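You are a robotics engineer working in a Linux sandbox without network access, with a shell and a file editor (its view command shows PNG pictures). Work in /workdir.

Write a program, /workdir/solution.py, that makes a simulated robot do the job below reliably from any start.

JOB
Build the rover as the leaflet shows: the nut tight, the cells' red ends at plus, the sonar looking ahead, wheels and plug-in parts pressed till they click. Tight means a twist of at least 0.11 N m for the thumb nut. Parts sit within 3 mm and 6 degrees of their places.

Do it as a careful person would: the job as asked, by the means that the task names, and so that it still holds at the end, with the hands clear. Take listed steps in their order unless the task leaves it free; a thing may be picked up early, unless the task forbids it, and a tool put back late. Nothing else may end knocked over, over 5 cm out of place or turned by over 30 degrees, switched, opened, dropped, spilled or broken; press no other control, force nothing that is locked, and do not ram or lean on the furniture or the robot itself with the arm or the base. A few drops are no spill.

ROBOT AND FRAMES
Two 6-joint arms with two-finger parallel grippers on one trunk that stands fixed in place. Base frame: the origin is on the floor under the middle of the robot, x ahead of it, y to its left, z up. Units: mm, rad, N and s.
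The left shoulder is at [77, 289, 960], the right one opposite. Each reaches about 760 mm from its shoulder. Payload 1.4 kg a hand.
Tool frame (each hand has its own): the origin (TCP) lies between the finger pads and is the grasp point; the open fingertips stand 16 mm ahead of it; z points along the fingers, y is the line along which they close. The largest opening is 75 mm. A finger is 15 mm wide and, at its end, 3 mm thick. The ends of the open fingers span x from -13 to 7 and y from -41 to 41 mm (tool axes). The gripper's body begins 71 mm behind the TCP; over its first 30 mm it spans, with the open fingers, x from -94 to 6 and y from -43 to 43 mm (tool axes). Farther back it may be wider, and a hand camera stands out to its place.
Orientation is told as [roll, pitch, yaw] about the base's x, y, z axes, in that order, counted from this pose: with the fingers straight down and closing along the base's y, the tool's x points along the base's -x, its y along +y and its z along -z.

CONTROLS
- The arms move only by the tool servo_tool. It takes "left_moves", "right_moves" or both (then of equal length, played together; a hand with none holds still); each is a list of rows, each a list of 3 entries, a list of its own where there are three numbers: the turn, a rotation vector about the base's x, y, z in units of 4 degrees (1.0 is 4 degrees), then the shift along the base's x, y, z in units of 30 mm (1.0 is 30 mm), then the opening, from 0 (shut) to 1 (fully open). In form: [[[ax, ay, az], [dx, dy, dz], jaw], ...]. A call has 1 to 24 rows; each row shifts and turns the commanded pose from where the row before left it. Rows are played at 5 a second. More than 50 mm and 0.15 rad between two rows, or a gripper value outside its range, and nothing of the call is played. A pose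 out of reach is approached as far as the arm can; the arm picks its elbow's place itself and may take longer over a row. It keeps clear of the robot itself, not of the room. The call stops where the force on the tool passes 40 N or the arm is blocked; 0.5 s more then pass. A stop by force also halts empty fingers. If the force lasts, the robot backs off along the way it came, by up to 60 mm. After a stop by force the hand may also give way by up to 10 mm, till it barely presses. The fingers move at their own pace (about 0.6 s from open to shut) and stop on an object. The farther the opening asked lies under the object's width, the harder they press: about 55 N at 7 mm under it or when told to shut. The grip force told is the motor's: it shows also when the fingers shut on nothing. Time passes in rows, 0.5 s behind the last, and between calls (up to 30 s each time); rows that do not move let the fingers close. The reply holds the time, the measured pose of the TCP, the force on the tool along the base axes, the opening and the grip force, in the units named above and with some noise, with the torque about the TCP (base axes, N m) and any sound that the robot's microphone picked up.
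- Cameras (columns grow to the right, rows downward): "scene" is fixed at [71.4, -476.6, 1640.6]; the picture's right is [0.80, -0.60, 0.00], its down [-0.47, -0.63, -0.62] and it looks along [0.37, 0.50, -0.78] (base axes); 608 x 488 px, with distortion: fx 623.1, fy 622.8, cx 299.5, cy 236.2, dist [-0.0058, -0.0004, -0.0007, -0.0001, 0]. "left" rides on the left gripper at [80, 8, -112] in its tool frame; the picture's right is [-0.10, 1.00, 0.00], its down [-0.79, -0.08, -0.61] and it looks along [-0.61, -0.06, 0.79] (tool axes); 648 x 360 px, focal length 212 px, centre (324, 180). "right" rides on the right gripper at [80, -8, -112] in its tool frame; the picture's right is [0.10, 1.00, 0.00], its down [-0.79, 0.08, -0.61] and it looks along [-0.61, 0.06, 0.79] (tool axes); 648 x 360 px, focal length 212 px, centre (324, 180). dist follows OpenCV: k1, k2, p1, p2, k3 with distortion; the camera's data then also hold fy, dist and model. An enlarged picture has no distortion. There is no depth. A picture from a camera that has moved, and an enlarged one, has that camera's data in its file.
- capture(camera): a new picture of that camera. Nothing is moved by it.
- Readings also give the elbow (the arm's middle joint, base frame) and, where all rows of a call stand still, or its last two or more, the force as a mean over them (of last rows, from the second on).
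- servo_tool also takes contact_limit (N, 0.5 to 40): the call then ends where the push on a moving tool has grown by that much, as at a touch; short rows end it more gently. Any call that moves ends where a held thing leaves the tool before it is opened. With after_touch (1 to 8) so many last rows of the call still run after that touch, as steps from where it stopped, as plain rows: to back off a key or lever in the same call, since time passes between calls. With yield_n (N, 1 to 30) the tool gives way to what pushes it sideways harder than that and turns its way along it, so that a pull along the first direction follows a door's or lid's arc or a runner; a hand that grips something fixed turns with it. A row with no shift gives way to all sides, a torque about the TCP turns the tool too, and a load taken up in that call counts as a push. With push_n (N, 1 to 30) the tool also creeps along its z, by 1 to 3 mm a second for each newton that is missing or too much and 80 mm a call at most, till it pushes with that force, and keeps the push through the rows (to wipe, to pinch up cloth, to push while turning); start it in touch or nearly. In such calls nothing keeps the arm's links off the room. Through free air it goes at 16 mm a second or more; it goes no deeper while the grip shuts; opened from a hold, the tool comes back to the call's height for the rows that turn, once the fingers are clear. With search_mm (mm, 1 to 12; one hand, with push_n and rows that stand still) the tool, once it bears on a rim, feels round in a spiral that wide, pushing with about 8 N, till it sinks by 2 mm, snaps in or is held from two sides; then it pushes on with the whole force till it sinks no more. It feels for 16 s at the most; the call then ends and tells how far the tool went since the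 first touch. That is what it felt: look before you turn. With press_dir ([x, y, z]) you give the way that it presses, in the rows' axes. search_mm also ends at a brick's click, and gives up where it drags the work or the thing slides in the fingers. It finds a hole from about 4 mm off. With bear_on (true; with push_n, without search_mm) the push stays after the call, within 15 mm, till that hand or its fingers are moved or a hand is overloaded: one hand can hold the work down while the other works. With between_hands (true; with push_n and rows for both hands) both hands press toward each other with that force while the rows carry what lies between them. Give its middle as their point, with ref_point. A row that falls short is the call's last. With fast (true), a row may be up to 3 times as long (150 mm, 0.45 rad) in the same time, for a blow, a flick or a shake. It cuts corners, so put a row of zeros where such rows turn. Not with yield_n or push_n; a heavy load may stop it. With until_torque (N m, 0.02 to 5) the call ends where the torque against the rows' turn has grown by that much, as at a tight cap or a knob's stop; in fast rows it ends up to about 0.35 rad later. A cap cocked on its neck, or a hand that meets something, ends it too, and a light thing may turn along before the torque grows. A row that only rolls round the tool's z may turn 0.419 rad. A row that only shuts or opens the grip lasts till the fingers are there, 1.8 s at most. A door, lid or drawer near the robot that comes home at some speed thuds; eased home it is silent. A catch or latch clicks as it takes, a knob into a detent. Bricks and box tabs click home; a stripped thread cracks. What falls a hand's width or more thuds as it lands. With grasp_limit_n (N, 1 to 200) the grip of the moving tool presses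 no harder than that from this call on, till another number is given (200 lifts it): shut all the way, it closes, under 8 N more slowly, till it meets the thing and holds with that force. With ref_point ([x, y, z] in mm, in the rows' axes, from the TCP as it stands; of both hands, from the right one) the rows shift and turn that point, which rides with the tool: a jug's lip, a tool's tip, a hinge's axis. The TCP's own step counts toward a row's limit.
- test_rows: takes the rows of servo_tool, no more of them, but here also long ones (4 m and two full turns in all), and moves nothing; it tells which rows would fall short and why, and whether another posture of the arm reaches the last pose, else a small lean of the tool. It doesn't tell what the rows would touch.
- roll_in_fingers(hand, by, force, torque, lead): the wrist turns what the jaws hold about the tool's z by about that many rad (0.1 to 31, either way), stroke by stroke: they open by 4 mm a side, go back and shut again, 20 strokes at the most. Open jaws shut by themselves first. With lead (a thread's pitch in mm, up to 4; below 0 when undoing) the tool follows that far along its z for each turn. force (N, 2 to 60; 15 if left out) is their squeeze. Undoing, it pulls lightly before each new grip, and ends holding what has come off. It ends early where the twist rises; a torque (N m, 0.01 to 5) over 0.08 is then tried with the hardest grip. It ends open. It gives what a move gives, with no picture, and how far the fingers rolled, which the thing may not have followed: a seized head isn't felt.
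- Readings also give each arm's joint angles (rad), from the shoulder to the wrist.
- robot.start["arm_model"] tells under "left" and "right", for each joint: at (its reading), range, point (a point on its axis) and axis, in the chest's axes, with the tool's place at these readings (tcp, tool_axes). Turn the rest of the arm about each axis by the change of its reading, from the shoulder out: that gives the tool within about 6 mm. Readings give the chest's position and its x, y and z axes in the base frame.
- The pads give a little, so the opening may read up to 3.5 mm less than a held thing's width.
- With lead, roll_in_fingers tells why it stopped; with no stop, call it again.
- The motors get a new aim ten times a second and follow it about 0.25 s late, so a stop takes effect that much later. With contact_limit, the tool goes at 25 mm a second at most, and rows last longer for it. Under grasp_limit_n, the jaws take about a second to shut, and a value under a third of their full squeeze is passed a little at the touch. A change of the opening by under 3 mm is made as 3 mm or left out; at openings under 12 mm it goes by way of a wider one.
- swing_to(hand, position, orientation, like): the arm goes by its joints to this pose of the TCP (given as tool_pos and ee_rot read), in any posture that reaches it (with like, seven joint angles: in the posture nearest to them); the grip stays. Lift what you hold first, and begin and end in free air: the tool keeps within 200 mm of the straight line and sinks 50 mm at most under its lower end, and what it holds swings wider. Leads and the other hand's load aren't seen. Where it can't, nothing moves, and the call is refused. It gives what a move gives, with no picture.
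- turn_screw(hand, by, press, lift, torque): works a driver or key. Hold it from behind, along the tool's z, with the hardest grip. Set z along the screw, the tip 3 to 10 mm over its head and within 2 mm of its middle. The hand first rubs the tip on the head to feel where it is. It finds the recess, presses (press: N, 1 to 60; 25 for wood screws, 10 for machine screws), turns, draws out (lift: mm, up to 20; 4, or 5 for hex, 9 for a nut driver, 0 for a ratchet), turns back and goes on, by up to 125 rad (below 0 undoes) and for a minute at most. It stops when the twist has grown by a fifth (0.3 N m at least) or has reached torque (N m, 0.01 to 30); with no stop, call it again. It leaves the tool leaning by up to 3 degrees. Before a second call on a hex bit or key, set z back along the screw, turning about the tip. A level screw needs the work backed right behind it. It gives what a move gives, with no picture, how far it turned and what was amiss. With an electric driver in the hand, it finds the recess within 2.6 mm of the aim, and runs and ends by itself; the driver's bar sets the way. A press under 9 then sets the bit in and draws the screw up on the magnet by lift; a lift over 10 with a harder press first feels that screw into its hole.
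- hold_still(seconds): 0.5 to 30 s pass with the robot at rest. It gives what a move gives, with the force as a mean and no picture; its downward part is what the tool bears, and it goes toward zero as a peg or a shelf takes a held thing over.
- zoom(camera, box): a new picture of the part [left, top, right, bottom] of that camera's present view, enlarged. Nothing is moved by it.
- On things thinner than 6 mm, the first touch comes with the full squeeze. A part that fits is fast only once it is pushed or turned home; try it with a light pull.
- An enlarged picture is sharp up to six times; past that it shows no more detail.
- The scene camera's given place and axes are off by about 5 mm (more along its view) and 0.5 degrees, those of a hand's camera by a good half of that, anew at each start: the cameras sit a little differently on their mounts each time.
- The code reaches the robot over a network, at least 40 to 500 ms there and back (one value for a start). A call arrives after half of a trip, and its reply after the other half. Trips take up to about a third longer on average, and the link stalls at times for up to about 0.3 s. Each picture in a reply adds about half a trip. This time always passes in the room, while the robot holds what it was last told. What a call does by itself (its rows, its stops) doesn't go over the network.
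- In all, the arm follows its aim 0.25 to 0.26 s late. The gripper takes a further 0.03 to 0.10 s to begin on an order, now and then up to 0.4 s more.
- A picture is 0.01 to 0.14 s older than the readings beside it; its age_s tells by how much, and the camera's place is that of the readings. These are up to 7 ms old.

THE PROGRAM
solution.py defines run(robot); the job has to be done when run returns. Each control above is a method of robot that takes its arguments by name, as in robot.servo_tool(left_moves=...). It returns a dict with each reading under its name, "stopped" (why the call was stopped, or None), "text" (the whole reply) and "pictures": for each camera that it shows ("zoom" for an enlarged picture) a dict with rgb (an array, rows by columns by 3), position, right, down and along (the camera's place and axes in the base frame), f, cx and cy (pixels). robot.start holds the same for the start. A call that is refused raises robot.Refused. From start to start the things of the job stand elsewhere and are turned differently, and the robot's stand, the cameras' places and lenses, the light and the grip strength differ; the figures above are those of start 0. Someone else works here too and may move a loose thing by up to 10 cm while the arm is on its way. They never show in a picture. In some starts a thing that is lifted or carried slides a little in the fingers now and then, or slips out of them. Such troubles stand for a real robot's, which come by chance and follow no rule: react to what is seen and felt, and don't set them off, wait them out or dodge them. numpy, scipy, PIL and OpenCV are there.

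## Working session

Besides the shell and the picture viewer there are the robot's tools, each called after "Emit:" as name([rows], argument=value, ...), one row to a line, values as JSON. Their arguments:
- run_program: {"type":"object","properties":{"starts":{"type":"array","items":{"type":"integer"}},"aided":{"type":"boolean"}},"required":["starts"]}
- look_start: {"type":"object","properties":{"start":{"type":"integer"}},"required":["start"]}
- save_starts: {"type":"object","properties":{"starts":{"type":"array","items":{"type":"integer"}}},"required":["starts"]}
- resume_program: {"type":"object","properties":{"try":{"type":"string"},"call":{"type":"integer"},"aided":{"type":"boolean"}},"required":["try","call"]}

Start 0 reads:
clock: 0.0
left_tool_pos: [316.0, 97.6, 960.3]
left_ee_rot: [-0.012, 0.005, -0.014]
left_wrist_force: [0.7, 0.4, 0.4]
left_moment: [0.01, 0.0, -0.01]
left_width: 74.9
left_grasp_force: 0.0
left_joint angles: [0.588, 0.346, 0.0, 1.497, 1.297, 1.559, 0.574]
left_elbow: [151.0, 238.9, 1208.0]
right_tool_pos: [261.3, -464.9, 956.5]
right_ee_rot: [-0.005, 0.012, -0.009]
right_wrist_force: [-0.5, 0.7, -0.1]
right_moment: [-0.02, 0.01, 0.03]
right_width: 74.9
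right_grasp_force: 0.0
right_joint angles: [-0.586, 0.101, 0.0, 1.815, 1.234, 1.583, -0.576]
right_elbow: [98.9, -325.9, 1223.0]
chest position: [0.0, 0.1, 960.0]
chest axes: [[1.0, 0.0, 0.0], [0.0, 1.0, 0.0], [0.0, 0.0, 1.0]]
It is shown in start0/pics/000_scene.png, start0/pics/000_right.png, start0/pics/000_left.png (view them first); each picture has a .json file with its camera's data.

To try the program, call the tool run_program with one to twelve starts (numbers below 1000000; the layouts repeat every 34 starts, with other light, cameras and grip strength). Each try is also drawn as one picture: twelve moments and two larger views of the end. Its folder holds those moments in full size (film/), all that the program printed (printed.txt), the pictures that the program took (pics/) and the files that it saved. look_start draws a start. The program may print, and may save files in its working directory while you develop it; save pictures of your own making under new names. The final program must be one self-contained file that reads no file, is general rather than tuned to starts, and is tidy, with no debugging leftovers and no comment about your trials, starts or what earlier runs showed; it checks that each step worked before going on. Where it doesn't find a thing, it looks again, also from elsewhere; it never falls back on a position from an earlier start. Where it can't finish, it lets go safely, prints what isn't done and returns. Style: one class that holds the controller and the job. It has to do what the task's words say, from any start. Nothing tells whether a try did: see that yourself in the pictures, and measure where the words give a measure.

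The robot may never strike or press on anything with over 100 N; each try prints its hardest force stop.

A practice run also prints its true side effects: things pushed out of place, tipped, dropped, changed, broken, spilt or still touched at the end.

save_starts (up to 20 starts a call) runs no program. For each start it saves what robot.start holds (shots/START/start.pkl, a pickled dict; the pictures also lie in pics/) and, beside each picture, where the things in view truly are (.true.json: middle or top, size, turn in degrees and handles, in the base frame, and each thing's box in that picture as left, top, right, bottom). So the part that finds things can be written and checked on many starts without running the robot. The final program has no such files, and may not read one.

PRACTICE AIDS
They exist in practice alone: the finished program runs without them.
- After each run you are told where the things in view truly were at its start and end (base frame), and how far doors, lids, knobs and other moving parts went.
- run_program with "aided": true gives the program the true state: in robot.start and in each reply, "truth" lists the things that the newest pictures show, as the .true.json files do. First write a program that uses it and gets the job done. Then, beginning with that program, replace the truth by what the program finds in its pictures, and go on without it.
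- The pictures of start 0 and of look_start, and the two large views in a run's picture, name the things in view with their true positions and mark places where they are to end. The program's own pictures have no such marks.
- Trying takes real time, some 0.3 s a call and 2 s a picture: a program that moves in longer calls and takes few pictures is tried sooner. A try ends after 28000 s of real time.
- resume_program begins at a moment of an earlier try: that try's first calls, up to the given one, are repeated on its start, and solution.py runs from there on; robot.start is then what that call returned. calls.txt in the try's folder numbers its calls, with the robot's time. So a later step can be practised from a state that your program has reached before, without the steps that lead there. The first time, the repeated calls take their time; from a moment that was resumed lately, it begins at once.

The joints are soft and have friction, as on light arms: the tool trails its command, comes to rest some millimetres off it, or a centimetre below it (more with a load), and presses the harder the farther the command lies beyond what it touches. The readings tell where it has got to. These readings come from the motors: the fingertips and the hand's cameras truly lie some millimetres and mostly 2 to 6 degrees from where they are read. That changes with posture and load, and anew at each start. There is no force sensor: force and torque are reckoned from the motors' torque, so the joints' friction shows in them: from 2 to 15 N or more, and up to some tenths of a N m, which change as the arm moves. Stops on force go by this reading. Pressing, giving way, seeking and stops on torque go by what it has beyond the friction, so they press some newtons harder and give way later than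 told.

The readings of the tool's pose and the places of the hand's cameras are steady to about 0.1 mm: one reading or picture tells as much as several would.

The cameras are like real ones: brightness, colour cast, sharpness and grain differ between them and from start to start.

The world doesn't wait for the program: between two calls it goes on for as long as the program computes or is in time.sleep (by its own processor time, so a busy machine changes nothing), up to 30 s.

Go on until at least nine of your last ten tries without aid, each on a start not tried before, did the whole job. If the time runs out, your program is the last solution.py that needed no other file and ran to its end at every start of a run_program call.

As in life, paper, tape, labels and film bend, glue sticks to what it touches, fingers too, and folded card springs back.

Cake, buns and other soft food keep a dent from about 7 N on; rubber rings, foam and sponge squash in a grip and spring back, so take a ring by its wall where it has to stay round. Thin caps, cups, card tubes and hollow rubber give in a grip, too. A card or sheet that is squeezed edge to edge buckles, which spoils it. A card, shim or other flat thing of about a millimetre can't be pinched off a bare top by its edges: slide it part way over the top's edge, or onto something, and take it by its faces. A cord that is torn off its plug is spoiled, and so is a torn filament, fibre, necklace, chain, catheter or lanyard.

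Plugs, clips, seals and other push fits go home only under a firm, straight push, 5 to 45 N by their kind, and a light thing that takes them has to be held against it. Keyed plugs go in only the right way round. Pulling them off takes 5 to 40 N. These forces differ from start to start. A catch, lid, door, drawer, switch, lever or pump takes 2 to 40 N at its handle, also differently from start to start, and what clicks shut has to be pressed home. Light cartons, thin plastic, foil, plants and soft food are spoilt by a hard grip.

```bash
cd /workdir; ls -laR . | head -50; cat start0/pics/*.json; nproc; free -g; python3 -V; pip list 2>/dev/null
```

```text
.:
total 16
drwxr-xr-x  4 agent agent 4096 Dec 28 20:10 .
drwxr-xr-x 22 root  root  4096 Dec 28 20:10 ..
drwxr-xr-x  2 agent agent 4096 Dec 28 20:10 pics
drwxr-xr-x  3 agent agent 4096 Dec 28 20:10 start0

./pics:
total 8
drwxr-xr-x 2 agent agent 4096 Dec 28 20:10 .
drwxr-xr-x 4 agent agent 4096 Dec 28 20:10 ..

./start0:
total 12
drwxr-xr-x 3 agent agent 4096 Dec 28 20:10 .
drwxr-xr-x 4 agent agent 4096 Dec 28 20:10 ..
drwxr-xr-x 2 agent agent 4096 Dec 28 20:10 pics

./start0/pics:
total 1144
drwxr-xr-x 2 agent agent   4096 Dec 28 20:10 .
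drwxr-xr-x 3 agent agent   4096 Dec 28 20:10 ..
-rw-r--r-- 1 agent agent    198 Jan  1  1970 000_left.json
-rw-r--r-- 1 agent agent 301622 Jan  1  1970 000_left.png
-rw-r--r-- 1 agent agent    198 Jan  1  1970 000_right.json
-rw-r--r-- 1 agent agent 378191 Jan  1  1970 000_right.png
-rw-r--r-- 1 agent agent    276 Jan  1  1970 000_scene.json
-rw-r--r-- 1 agent agent 463228 Jan  1  1970 000_scene.png
{"position": [236.7, 108.0, 1072.5], "right": [0.1124, 0.9936, -0.0141], "down": [0.7895, -0.0807, 0.6084], "along": [0.6033, -0.0795, -0.7935], "f": 211.9, "cx": 324.0, "cy": 180.0, "age_s": 0.102}{"position": [181.9, -471.9, 1068.8], "right": [-0.0875, 0.9962, -0.0064], "down": [0.7961, 0.0738, 0.6007], "along": [0.5989, 0.0474, -0.7994], "f": 211.9, "cx": 324.0, "cy": 180.0, "age_s": 0.095}{"position": [71.4, -476.6, 1640.6], "right": [0.8012, -0.5984, 0.0], "down": [-0.4675, -0.626, -0.6242], "along": [0.3735, 0.5001, -0.7813], "f": 623.1, "cx": 299.5, "cy": 236.2, "fy": 622.8, "dist": [-0.0058, -0.0004, -0.0007, -0.0001, 0], "model": "radial", "age_s": 0.091}2
               total        used        free      shared  buff/cache   available
Mem:               3           0           3           0           0           3
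Swap:              0           0           0
Python 3.13.15
```

View /workdir/start0/pics/000_scene.png

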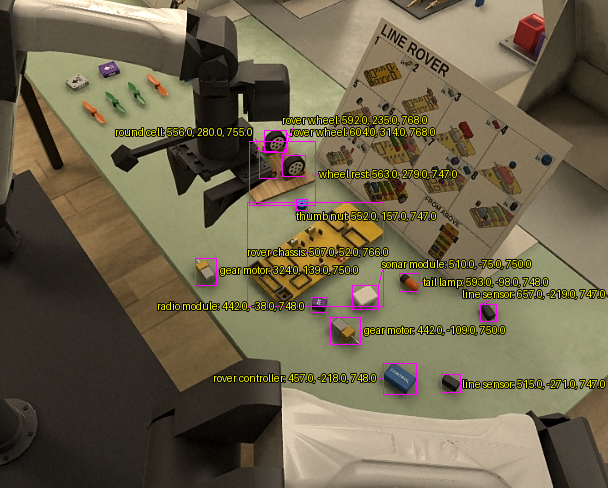

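View /workdir/start0/pics/000_right.png

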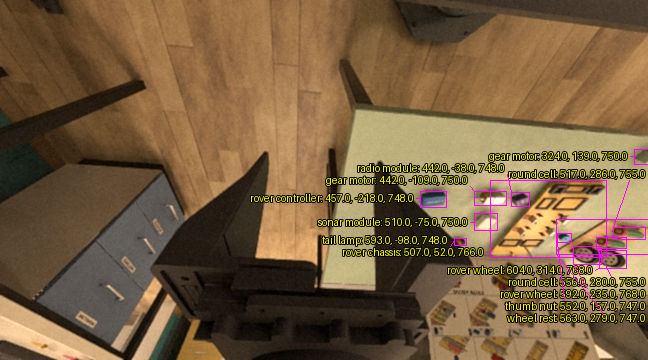

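View /workdir/start0/pics/000_left.png

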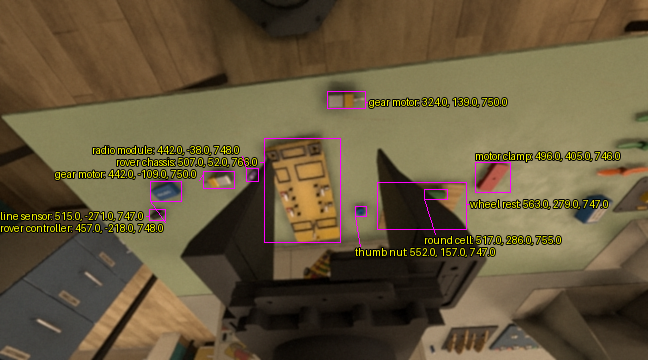

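Emit:
save_starts(starts=[0,1,2,3,4,5,6,7,8,9,10,11,12,13,14,15,16,17,18,19])

```text
shots/0: start.pkl, pics/000_scene.true.json, pics/000_right.true.json, pics/000_left.true.json
shots/1: start.pkl, pics/000_scene.true.json, pics/000_right.true.json, pics/000_left.true.json
shots/2: start.pkl, pics/000_scene.true.json, pics/000_right.true.json, pics/000_left.true.json
shots/3: start.pkl, pics/000_scene.true.json, pics/000_right.true.json, pics/000_left.true.json
shots/4: start.pkl, pics/000_scene.true.json, pics/000_right.true.json, pics/000_left.true.json
shots/5: start.pkl, pics/000_scene.true.json, pics/000_right.true.json, pics/000_left.true.json
shots/6: start.pkl, pics/000_scene.true.json, pics/000_right.true.json, pics/000_left.true.json
shots/7: start.pkl, pics/000_scene.true.json, pics/000_right.true.json, pics/000_left.true.json
shots/8: start.pkl, pics/000_scene.true.json, pics/000_right.true.json, pics/000_left.true.json
shots/9: start.pkl, pics/000_scene.true.json, pics/000_right.true.json, pics/000_left.true.json
shots/10: start.pkl, pics/000_scene.true.json, pics/000_right.true.json, pics/000_left.true.json
shots/11: start.pkl, pics/000_scene.true.json, pics/000_right.true.json, pics/000_left.true.json
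shots/12: start.pkl, pics/000_scene.true.json, pics/000_right.true.json, pics/000_left.true.json
shots/13: start.pkl, pics/000_scene.true.json, pics/000_right.true.json, pics/000_left.true.json
shots/14: start.pkl, pics/000_scene.true.json, pics/000_right.true.json, pics/000_left.true.json
shots/15: start.pkl, pics/000_scene.true.json, pics/000_right.true.json, pics/000_left.true.json
shots/16: start.pkl, pics/000_scene.true.json, pics/000_right.true.json, pics/000_left.true.json
shots/17: start.pkl, pics/000_scene.true.json, pics/000_right.true.json, pics/000_left.true.json
shots/18: start.pkl, pics/000_scene.true.json, pics/000_right.true.json, pics/000_left.true.json
shots/19: start.pkl, pics/000_scene.true.json, pics/000_right.true.json, pics/000_left.true.json
```

```bash
cd /workdir; ls -R shots | head -30; cat shots/0/pics/*scene*.true.json; python3 -c "
import pickle
d=pickle.load(open('shots/0/start.pkl','rb'))
for k,v in d.items():
    if k!='pictures': print(k,':',v)
print({k:list(v.keys()) for k,v in d['pictures'].items()})
"; python3 -c "
import numpy, scipy, cv2, PIL
print(numpy.__version__, scipy.__version__, cv2.__version__, PIL.__version__)"; python3 -c "import sklearn"; python3 -c "import torch"; python3 -c "import matplotlib"; which gcc g++ cc
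```

```text
shots:
0
1
10
11
12
13
14
15
16
17
18
19
2
3
4
5
6
7
8
9

shots/0:
pics
start.pkl

shots/0/pics:
000_left.json
000_left.png
000_left.true.json
{"time_s": 0.0, "things": [{"name": "rover chassis", "centre": [507.0, 52.0, 766.0], "size": [100.0, 245.0, 52.0], "yaw": -86.0, "tilt": 0, "foot_top_z": [740.0, 792.0], "box": [247, 202, 383, 306]}, {"name": "gear motor", "centre": [324.0, 139.0, 750.0], "size": [20.0, 20.0, 56.0], "yaw": -94.0, "tilt": 90, "foot_top_z": [740.0, 760.0], "box": [195, 258, 216, 285]}, {"name": "gear motor", "centre": [442.0, -109.0, 750.0], "size": [20.0, 20.0, 56.0], "yaw": -83.0, "tilt": 90, "foot_top_z": [740.0, 760.0], "box": [330, 317, 360, 344]}, {"name": "motor clamp", "centre": [496.0, 405.0, 746.0], "size": [58.0, 27.0, 13.0], "yaw": 164.0, "tilt": 0, "foot_top_z": [740.0, 753.0]}, {"name": "rover wheel", "centre": [604.0, 314.0, 768.0], "size": [44.0, 44.0, 16.0], "yaw": 172.0, "tilt": 90, "foot_top_z": [743.0, 792.0], "box": [264, 130, 286, 152]}, {"name": "round cell", "centre": [556.0, 280.0, 755.0], "size": [65.0, 18.0, 18.0], "yaw": -98.0, "tilt": 9, "foot_top_z": [745.0, 765.0], "box": [259, 151, 277, 178]}, {"name": "line sensor", "centre": [515.0, -271.0, 747.0], "size": [14.0, 14.0, 26.0], "yaw": 39.0, "tilt": 90, "foot_top_z": [740.0, 754.0], "box": [441, 374, 460, 392]}, {"name": "rover wheel", "centre": [592.0, 235.0, 768.0], "size": [44.0, 44.0, 16.0], "yaw": 172.0, "tilt": 90, "foot_top_z": [743.0, 792.0], "box": [282, 155, 305, 176]}, {"name": "round cell", "centre": [517.0, 286.0, 755.0], "size": [65.0, 18.0, 18.0], "yaw": -98.0, "tilt": 9, "foot_top_z": [745.0, 765.0]}, {"name": "line sensor", "centre": [657.0, -219.0, 747.0], "size": [14.0, 14.0, 26.0], "yaw": -36.0, "tilt": 90, "foot_top_z": [740.0, 754.0],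 "box": [480, 304, 496, 321]}, {"name": "thumb nut", "centre": [552.0, 157.0, 747.0], "size": [20.0, 20.0, 14.0], "yaw": 19.0, "tilt": 0, "foot_top_z": [740.0, 754.0], "box": [296, 199, 307, 210]}, {"name": "rover controller", "centre": [457.0, -218.0, 748.0], "size": [44.0, 28.0, 16.0], "yaw": -76.0, "tilt": 0, "foot_top_z": [740.0, 756.0], "box": [383, 363, 416, 394]}, {"name": "radio module", "centre": [442.0, -38.0, 748.0], "size": [18.0, 24.0, 16.0], "yaw": 40.0, "tilt": 0, "foot_top_z": [740.0, 756.0], "box": [311, 297, 327, 312]}, {"name": "sonar module", "centre": [510.0, -75.0, 750.0], "size": [36.0, 20.0, 28.0], "yaw": 175.0, "tilt": 90, "foot_top_z": [740.0, 760.0], "box": [352, 285, 378, 309]}, {"name": "tail lamp", "centre": [593.0, -98.0, 748.0], "size": [16.0, 16.0, 35.0], "yaw": -86.0, "tilt": 90, "foot_top_z": [740.0, 756.0], "box": [399, 273, 419, 291]}, {"name": "wheel rest", "centre": [563.0, 279.0, 747.0], "size": [150.0, 130.0, 14.0], "yaw": -98.0, "tilt": 0, "foot_top_z": [740.0, 754.0], "box": [249, 141, 315, 205]}]}stopped : None
text : clock: 0.0
left_tool_pos: [316.0, 97.6, 960.3]
left_ee_rot: [-0.012, 0.005, -0.014]
left_wrist_force: [0.7, 0.4, 0.4]
left_moment: [0.01, 0.0, -0.01]
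left_width: 74.9
left_grasp_force: 0.0
left_joint angles: [0.588, 0.346, 0.0, 1.497, 1.297, 1.559, 0.574]
left_elbow: [151.0, 238.9, 1208.0]
right_tool_pos: [261.3, -464.9, 956.5]
right_ee_rot: [-0.005, 0.012, -0.009]
right_wrist_force: [-0.5, 0.7, -0.1]
right_moment: [-0.02, 0.01, 0.03]
right_width: 74.9
right_grasp_force: 0.0
right_joint angles: [-0.586, 0.101, 0.0, 1.815, 1.234, 1.583, -0.576]
right_elbow: [98.9, -325.9, 1223.0]
chest position: [0.0, 0.1, 960.0]
chest axes: [[1.0, 0.0, 0.0], [0.0, 1.0, 0.0], [0.0, 0.0, 1.0]]
clock : 0.0
left_tool_pos : [316.0, 97.6, 960.3]
left_ee_rot : [-0.012, 0.005, -0.014]
left_wrist_force : [0.7, 0.4, 0.4]
left_moment : [0.01, 0.0, -0.01]
left_width : 74.9
left_grasp_force : 0.0
left_joint angles : [0.588, 0.346, 0.0, 1.497, 1.297, 1.559, 0.574]
left_elbow : [151.0, 238.9, 1208.0]
right_tool_pos : [261.3, -464.9, 956.5]
right_ee_rot : [-0.005, 0.012, -0.009]
right_wrist_force : [-0.5, 0.7, -0.1]
right_moment : [-0.02, 0.01, 0.03]
right_width : 74.9
right_grasp_force : 0.0
right_joint angles : [-0.586, 0.101, 0.0, 1.815, 1.234, 1.583, -0.576]
right_elbow : [98.9, -325.9, 1223.0]
chest position : [0.0, 0.1, 960.0]
chest axes : [[1.0, 0.0, 0.0], [0.0, 1.0, 0.0], [0.0, 0.0, 1.0]]
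arm_model : {'left': {'at': [0.58853, 0.34575, 0.0, 1.49679, 1.29661, 1.55806, 0.57439], 'range': [[-2.58309, 3.01942], [-1.53589, 2.05949], [0.0, 0.0], [0.03491, 3.05433], [-1.53589, 1.53589], [0.03491, 3.10669], [-2.05949, 2.05949]], 'point': [[60.0, 300.0, -40.9], [76.6, 288.9, 0.0], [76.6, 288.9, 0.0], [151.1, 239.2, 248.4], [360.7, 99.2, 240.4], [393.8, 77.2, 166.5], [360.7, 98.7, 131.1]], 'axis': [[0.0, 0.0, -1.0], [0.5552, 0.8317, 0.0], [0.0, 0.0, 0.0], [0.5552, 0.8317, 0.0], [0.5552, 0.8317, 0.0], [0.8317, -0.5552, 0.0022], [0.0052, 0.0119, 0.9999]], 'slides': [False, False, False, False, False, False, False], 'tcp': [316.0, 97.8, 0.3], 'tool_axes': [[-0.9999, 0.0143, 0.0051], [0.0142, 0.9998, -0.012], [-0.0052, -0.0119, -0.9999]]}, 'right': {'at': [-0.58591, 0.10071, 0.0, 1.81514, 1.23342, 1.58284, -0.57683], 'range': [[-2.58309, 3.01942], [-1.53589, 2.05949], [0.0, 0.0], [0.03491, 3.05433], [-1.53589, 1.53589], [0.03491, 3.10669], [-2.05949, 2.05949]], 'point': [[60.0, -300.0, -40.9], [76.7, -311.0, 0.0], [76.7, -311.0, 0.0], [98.8, -325.7, 262.7], [307.8, -464.4, 236.3], [340.2, -486.0, 162.0], [306.9, -464.3, 127.0]], 'axis': [[0.0, 0.0, 1.0], [0.553, 0.8332, 0.0], [0.0, 0.0, 0.0], [0.553, 0.8332, 0.0], [0.553, 0.8332, 0.0], [-0.8332, 0.5529, 0.0076], [-0.013, -0.0058, -0.9999]], 'slides': [False, False, False, False, False, False, False], 'tcp': [261.2, -464.7, -3.5], 'tool_axes': [[-0.9999, 0.0091, 0.013], [0.009, 0.9999, -0.0059], [-0.013, -0.0058, -0.9999]]}}
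{'scene': ['position', 'right', 'down', 'along', 'f', 'cx', 'cy', 'fy', 'dist', 'model', 'age_s', 'rgb'], 'right': ['position', 'right', 'down', 'along', 'f', 'cx', 'cy', 'age_s', 'rgb'], 'left': ['position', 'right', 'down', 'along', 'f', 'cx', 'cy', 'age_s', 'rgb']}
2.3.5 1.16.1 4.12.0 12.3.0Traceback (most recent call last):
  File "<string>", line 1, in <module>
    import sklearn
ModuleNotFoundError: No module named 'sklearn'
Traceback (most recent call last):
  File "<string>", line 1, in <module>
    import torch
ModuleNotFoundError: No module named 'torch'
Traceback (most recent call last):
  File "<string>", line 1, in <module>
    import matplotlib
ModuleNotFoundError: No module named 'matplotlib'
which: no gcc in (/usr/local/sbin:/usr/local/bin:/usr/sbin:/usr/bin:/sbin:/bin)
which: no g++ in (/usr/local/sbin:/usr/local/bin:/usr/sbin:/usr/bin:/sbin:/bin)
which: no cc in (/usr/local/sbin:/usr/local/bin:/usr/sbin:/usr/bin:/sbin:/bin)
```

Emit:
save_starts(starts=[20,21,22,23,24,25,26,27,28,29,30,31,32,33])

```text
shots/20: start.pkl, pics/000_scene.true.json, pics/000_right.true.json, pics/000_left.true.json
shots/21: start.pkl, pics/000_scene.true.json, pics/000_right.true.json, pics/000_left.true.json
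shots/22: start.pkl, pics/000_scene.true.json, pics/000_right.true.json, pics/000_left.true.json
shots/23: start.pkl, pics/000_scene.true.json, pics/000_right.true.json, pics/000_left.true.json
shots/24: start.pkl, pics/000_scene.true.json, pics/000_right.true.json, pics/000_left.true.json
shots/25: start.pkl, pics/000_scene.true.json, pics/000_right.true.json, pics/000_left.true.json
shots/26: start.pkl, pics/000_scene.true.json, pics/000_right.true.json, pics/000_left.true.json
shots/27: start.pkl, pics/000_scene.true.json, pics/000_right.true.json, pics/000_left.true.json
shots/28: start.pkl, pics/000_scene.true.json, pics/000_right.true.json, pics/000_left.true.json
shots/29: start.pkl, pics/000_scene.true.json, pics/000_right.true.json, pics/000_left.true.json
shots/30: start.pkl, pics/000_scene.true.json, pics/000_right.true.json, pics/000_left.true.json
shots/31: start.pkl, pics/000_scene.true.json, pics/000_right.true.json, pics/000_left.true.json
shots/32: start.pkl, pics/000_scene.true.json, pics/000_right.true.json, pics/000_left.true.json
shots/33: start.pkl, pics/000_scene.true.json, pics/000_right.true.json, pics/000_left.true.json
```

```bash
cd /workdir; cat > solution.py <<'EOF'
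import numpy as np, pickle
def run(robot):
    print([m for m in dir(robot) if not m.startswith('_')])
    for k,v in robot.start.items():
        if k=='truth': print(v)
    for box in ([300,10,580,270],[330,10,460,120],[310,90,440,200],[420,50,580,180],[380,150,520,270],[240,190,390,320],[240,120,330,210]):
        r=robot.zoom(camera='scene',box=box)
        print(r['text'])
        print({k:(v.shape if hasattr(v,'shape') else v) for k,v in r['pictures']['zoom'].items()})
EOF
```

```text
(no output)
```

Emit:
run_program(starts=[0], aided=true)

```text
start 0: the program ran to its end; ended at 4 s after 7 calls; force stops 0; side effects: none; picture: runs/003_start0/film.png
truly, at the start (base frame, mm): rover chassis middle [507.0, 52.0, 766.0], turned -86.0 degrees; gear motor middle [324.0, 139.0, 750.0], turned -94.0 degrees; gear motor middle [442.0, -109.0, 750.0], turned -83.0 degrees; motor clamp middle [496.0, 405.0, 746.0], turned 164.0 degrees; rover wheel middle [604.0, 314.0, 768.0], turned 172.0 degrees; round cell middle [556.0, 280.0, 755.0], turned -98.0 degrees; line sensor middle [515.0, -271.0, 747.0], turned 39.0 degrees; rover wheel middle [592.0, 235.0, 768.0], turned 172.0 degrees; round cell middle [517.0, 286.0, 755.0], turned -98.0 degrees; line sensor middle [657.0, -219.0, 747.0], turned -36.0 degrees; thumb nut middle [552.0, 157.0, 747.0], turned 19.0 degrees; rover controller middle [457.0, -218.0, 748.0], turned -76.0 degrees; radio module middle [442.0, -38.0, 748.0], turned 40.0 degrees; sonar module middle [510.0, -75.0, 750.0], turned 175.0 degrees; tail lamp middle [593.0, -98.0, 748.0], turned -86.0 degrees; wheel rest middle [563.0, 279.0, 747.0], turned -98.0 degrees
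truly, at the end (base frame, mm): rover chassis middle [507.0, 52.0, 766.0], turned -86.0 degrees; gear motor middle [324.0, 139.0, 750.0], turned -94.0 degrees; gear motor middle [442.0, -109.0, 750.0], turned -83.0 degrees; motor clamp middle [496.0, 405.0, 746.0], turned 164.0 degrees; rover wheel middle [604.0, 314.0, 768.0], turned 172.0 degrees; round cell middle [556.0, 280.0, 755.0], turned -98.0 degrees; line sensor middle [515.0, -271.0, 747.0], turned 39.0 degrees; rover wheel middle [592.0, 235.0, 768.0], turned 172.0 degrees; round cell middle [517.0, 286.0, 755.0], turned -98.0 degrees; line sensor middle [657.0, -219.0, 747.0], turned -36.0 degrees; thumb nut middle [552.0, 157.0, 747.0], turned 19.0 degrees; rover controller middle [457.0, -218.0, 748.0], turned -76.0 degrees; radio module middle [442.0, -38.0, 748.0], turned 40.0 degrees; sonar module middle [510.0, -75.0, 750.0], turned 175.0 degrees; tail lamp middle [593.0, -98.0, 748.0], turned -86.0 degrees; wheel rest middle [563.0, 279.0, 747.0], turned -98.0 degrees
.0], 'yaw': 172.0, 'tilt': 90, 'foot_top_z': [743.0, 792.0]}, {'name': 'round cell', 'centre': [517.0, 286.0, 755.0], 'size': [65.0, 18.0, 18.0], 'yaw': -98.0, 'tilt': 9, 'foot_top_z': [745.0, 765.0]}, {'name': 'line sensor', 'centre': [657.0, -219.0, 747.0], 'size': [14.0, 14.0, 26.0], 'yaw': -36.0, 'tilt': 90, 'foot_top_z': [740.0, 754.0]}, {'name': 'thumb nut', 'centre': [552.0, 157.0, 747.0], 'size': [20.0, 20.0, 14.0], 'yaw': 19.0, 'tilt': 0, 'foot_top_z': [740.0, 754.0]}, {'name': 'rover controller', 'centre': [457.0, -218.0, 748.0], 'size': [44.0, 28.0, 16.0], 'yaw': -76.0, 'tilt': 0, 'foot_top_z': [740.0, 756.0]}, {'name': 'radio module', 'centre': [442.0, -38.0, 748.0], 'size': [18.0, 24.0, 16.0], 'yaw': 40.0, 'tilt': 0, 'foot_top_z':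 [740.0, 756.0]}, {'name': 'sonar module', 'centre': [510.0, -75.0, 750.0], 'size': [36.0, 20.0, 28.0], 'yaw': 175.0, 'tilt': 90, 'foot_top_z': [740.0, 760.0]}, {'name': 'tail lamp', 'centre': [593.0, -98.0, 748.0], 'size': [16.0, 16.0, 35.0], 'yaw': -86.0, 'tilt': 90, 'foot_top_z': [740.0, 756.0]}, {'name': 'wheel rest', 'centre': [563.0, 279.0, 747.0], 'size': [150.0, 130.0, 14.0], 'yaw': -98.0, 'tilt': 0, 'foot_top_z': [740.0, 754.0]}]
1.87 times; it has an f, cx and cy of its own
{'position': (3,), 'right': (3,), 'down': (3,), 'along': (3,), 'f': 1163.5, 'cx': 41.1, 'cy': 422.9, 'age_s': 0.079, 'rgb': (486, 608, 3)}
4.42 times; it has an f, cx and cy of its own
{'position': (3,), 'right': (3,), 'down': (3,), 'along': (3,), 'f': 2751.6, 'cx': -118.1, 'cy': 999.6, 'age_s': 0.107, 'rgb': (486, 608, 3)}
4.42 times; it has an f, cx and cy of its own
{'position': (3,), 'right': (3,), 'down': (3,), 'along': (3,), 'f': 2753.7, 'cx': -29.9, 'cy': 646.2, 'age_s': 0.099, 'rgb': (486, 608, 3)}
3.73 times; it has an f, cx and cy of its own
{'position': (3,), 'right': (3,), 'down': (3,), 'along': (3,), 'f': 2327.0, 'cx': -445.6, 'cy': 696.2, 'age_s': 0.087, 'rgb': (486, 608, 3)}
4.05 times; it has an f, cx and cy of its own
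{'position': (3,), 'right': (3,), 'down': (3,), 'along': (3,), 'f': 2522.4, 'cx': -305.9, 'cy': 348.9, 'age_s': 0.109, 'rgb': (486, 608, 3)}
3.74 times; it has an f, cx and cy of its own
{'position': (3,), 'right': (3,), 'down': (3,), 'along': (3,), 'f': 2330.0, 'cx': 245.9, 'cy': 172.6, 'age_s': 0.091, 'rgb': (486, 608, 3)}
5.40 times; it has an f, cx and cy of its own
{'position': (3,), 'right': (3,), 'down': (3,), 'along': (3,), 'f': 3365.6, 'cx': 382.3, 'cy': 627.7, 'age_s': 0.109, 'rgb': (486, 608, 3)}
```

```bash
cd /workdir; ls -R runs/003_start0; cat runs/003_start0/calls.txt; head -c 600 runs/003_start0/printed.txt
```

```text
runs/003_start0:
calls.txt
film
film.png
pics
printed.txt
solution.py

runs/003_start0/film:
00_0s.png
01_0s.png
02_0s.png
03_0s.png
04_0s.png
05_0s.png
06_4s.png
07_4s.png
08_4s.png
09_4s.png
10_4s.png
11_4s.png

runs/003_start0/pics:
000_left.json
000_left.png
000_right.json
000_right.png
000_scene.json
000_scene.png
001_zoom.json
001_zoom.png
002_zoom.json
002_zoom.png
003_zoom.json
003_zoom.png
004_zoom.json
004_zoom.png
005_zoom.json
005_zoom.png
006_zoom.json
006_zoom.png
007_zoom.json
007_zoom.png
1 0.2 s zoom
2 0.8 s zoom
3 1.3 s zoom
4 1.8 s zoom
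5 2.3 s zoom
6 2.8 s zoom
7 3.3 s zoom
['Refused', 'start']
[{'name': 'rover chassis', 'centre': [507.0, 52.0, 766.0], 'size': [100.0, 245.0, 52.0], 'yaw': -86.0, 'tilt': 0, 'foot_top_z': [740.0, 792.0]}, {'name': 'gear motor', 'centre': [324.0, 139.0, 750.0], 'size': [20.0, 20.0, 56.0], 'yaw': -94.0, 'tilt': 90, 'foot_top_z': [740.0, 760.0]}, {'name': 'gear motor', 'centre': [442.0, -109.0, 750.0], 'size': [20.0, 20.0, 56.0], 'yaw': -83.0, 'tilt': 90, 'foot_top_z': [740.0, 760.0]}, {'name': 'motor clamp', 'centre': [496.0, 405.0, 746.0], 'size': [58.0, 27.0, 13.0], 'yaw': 164.0, 'tilt': 0, 'foot_top_z': [740.0, 753.0]}, {'name': '
```

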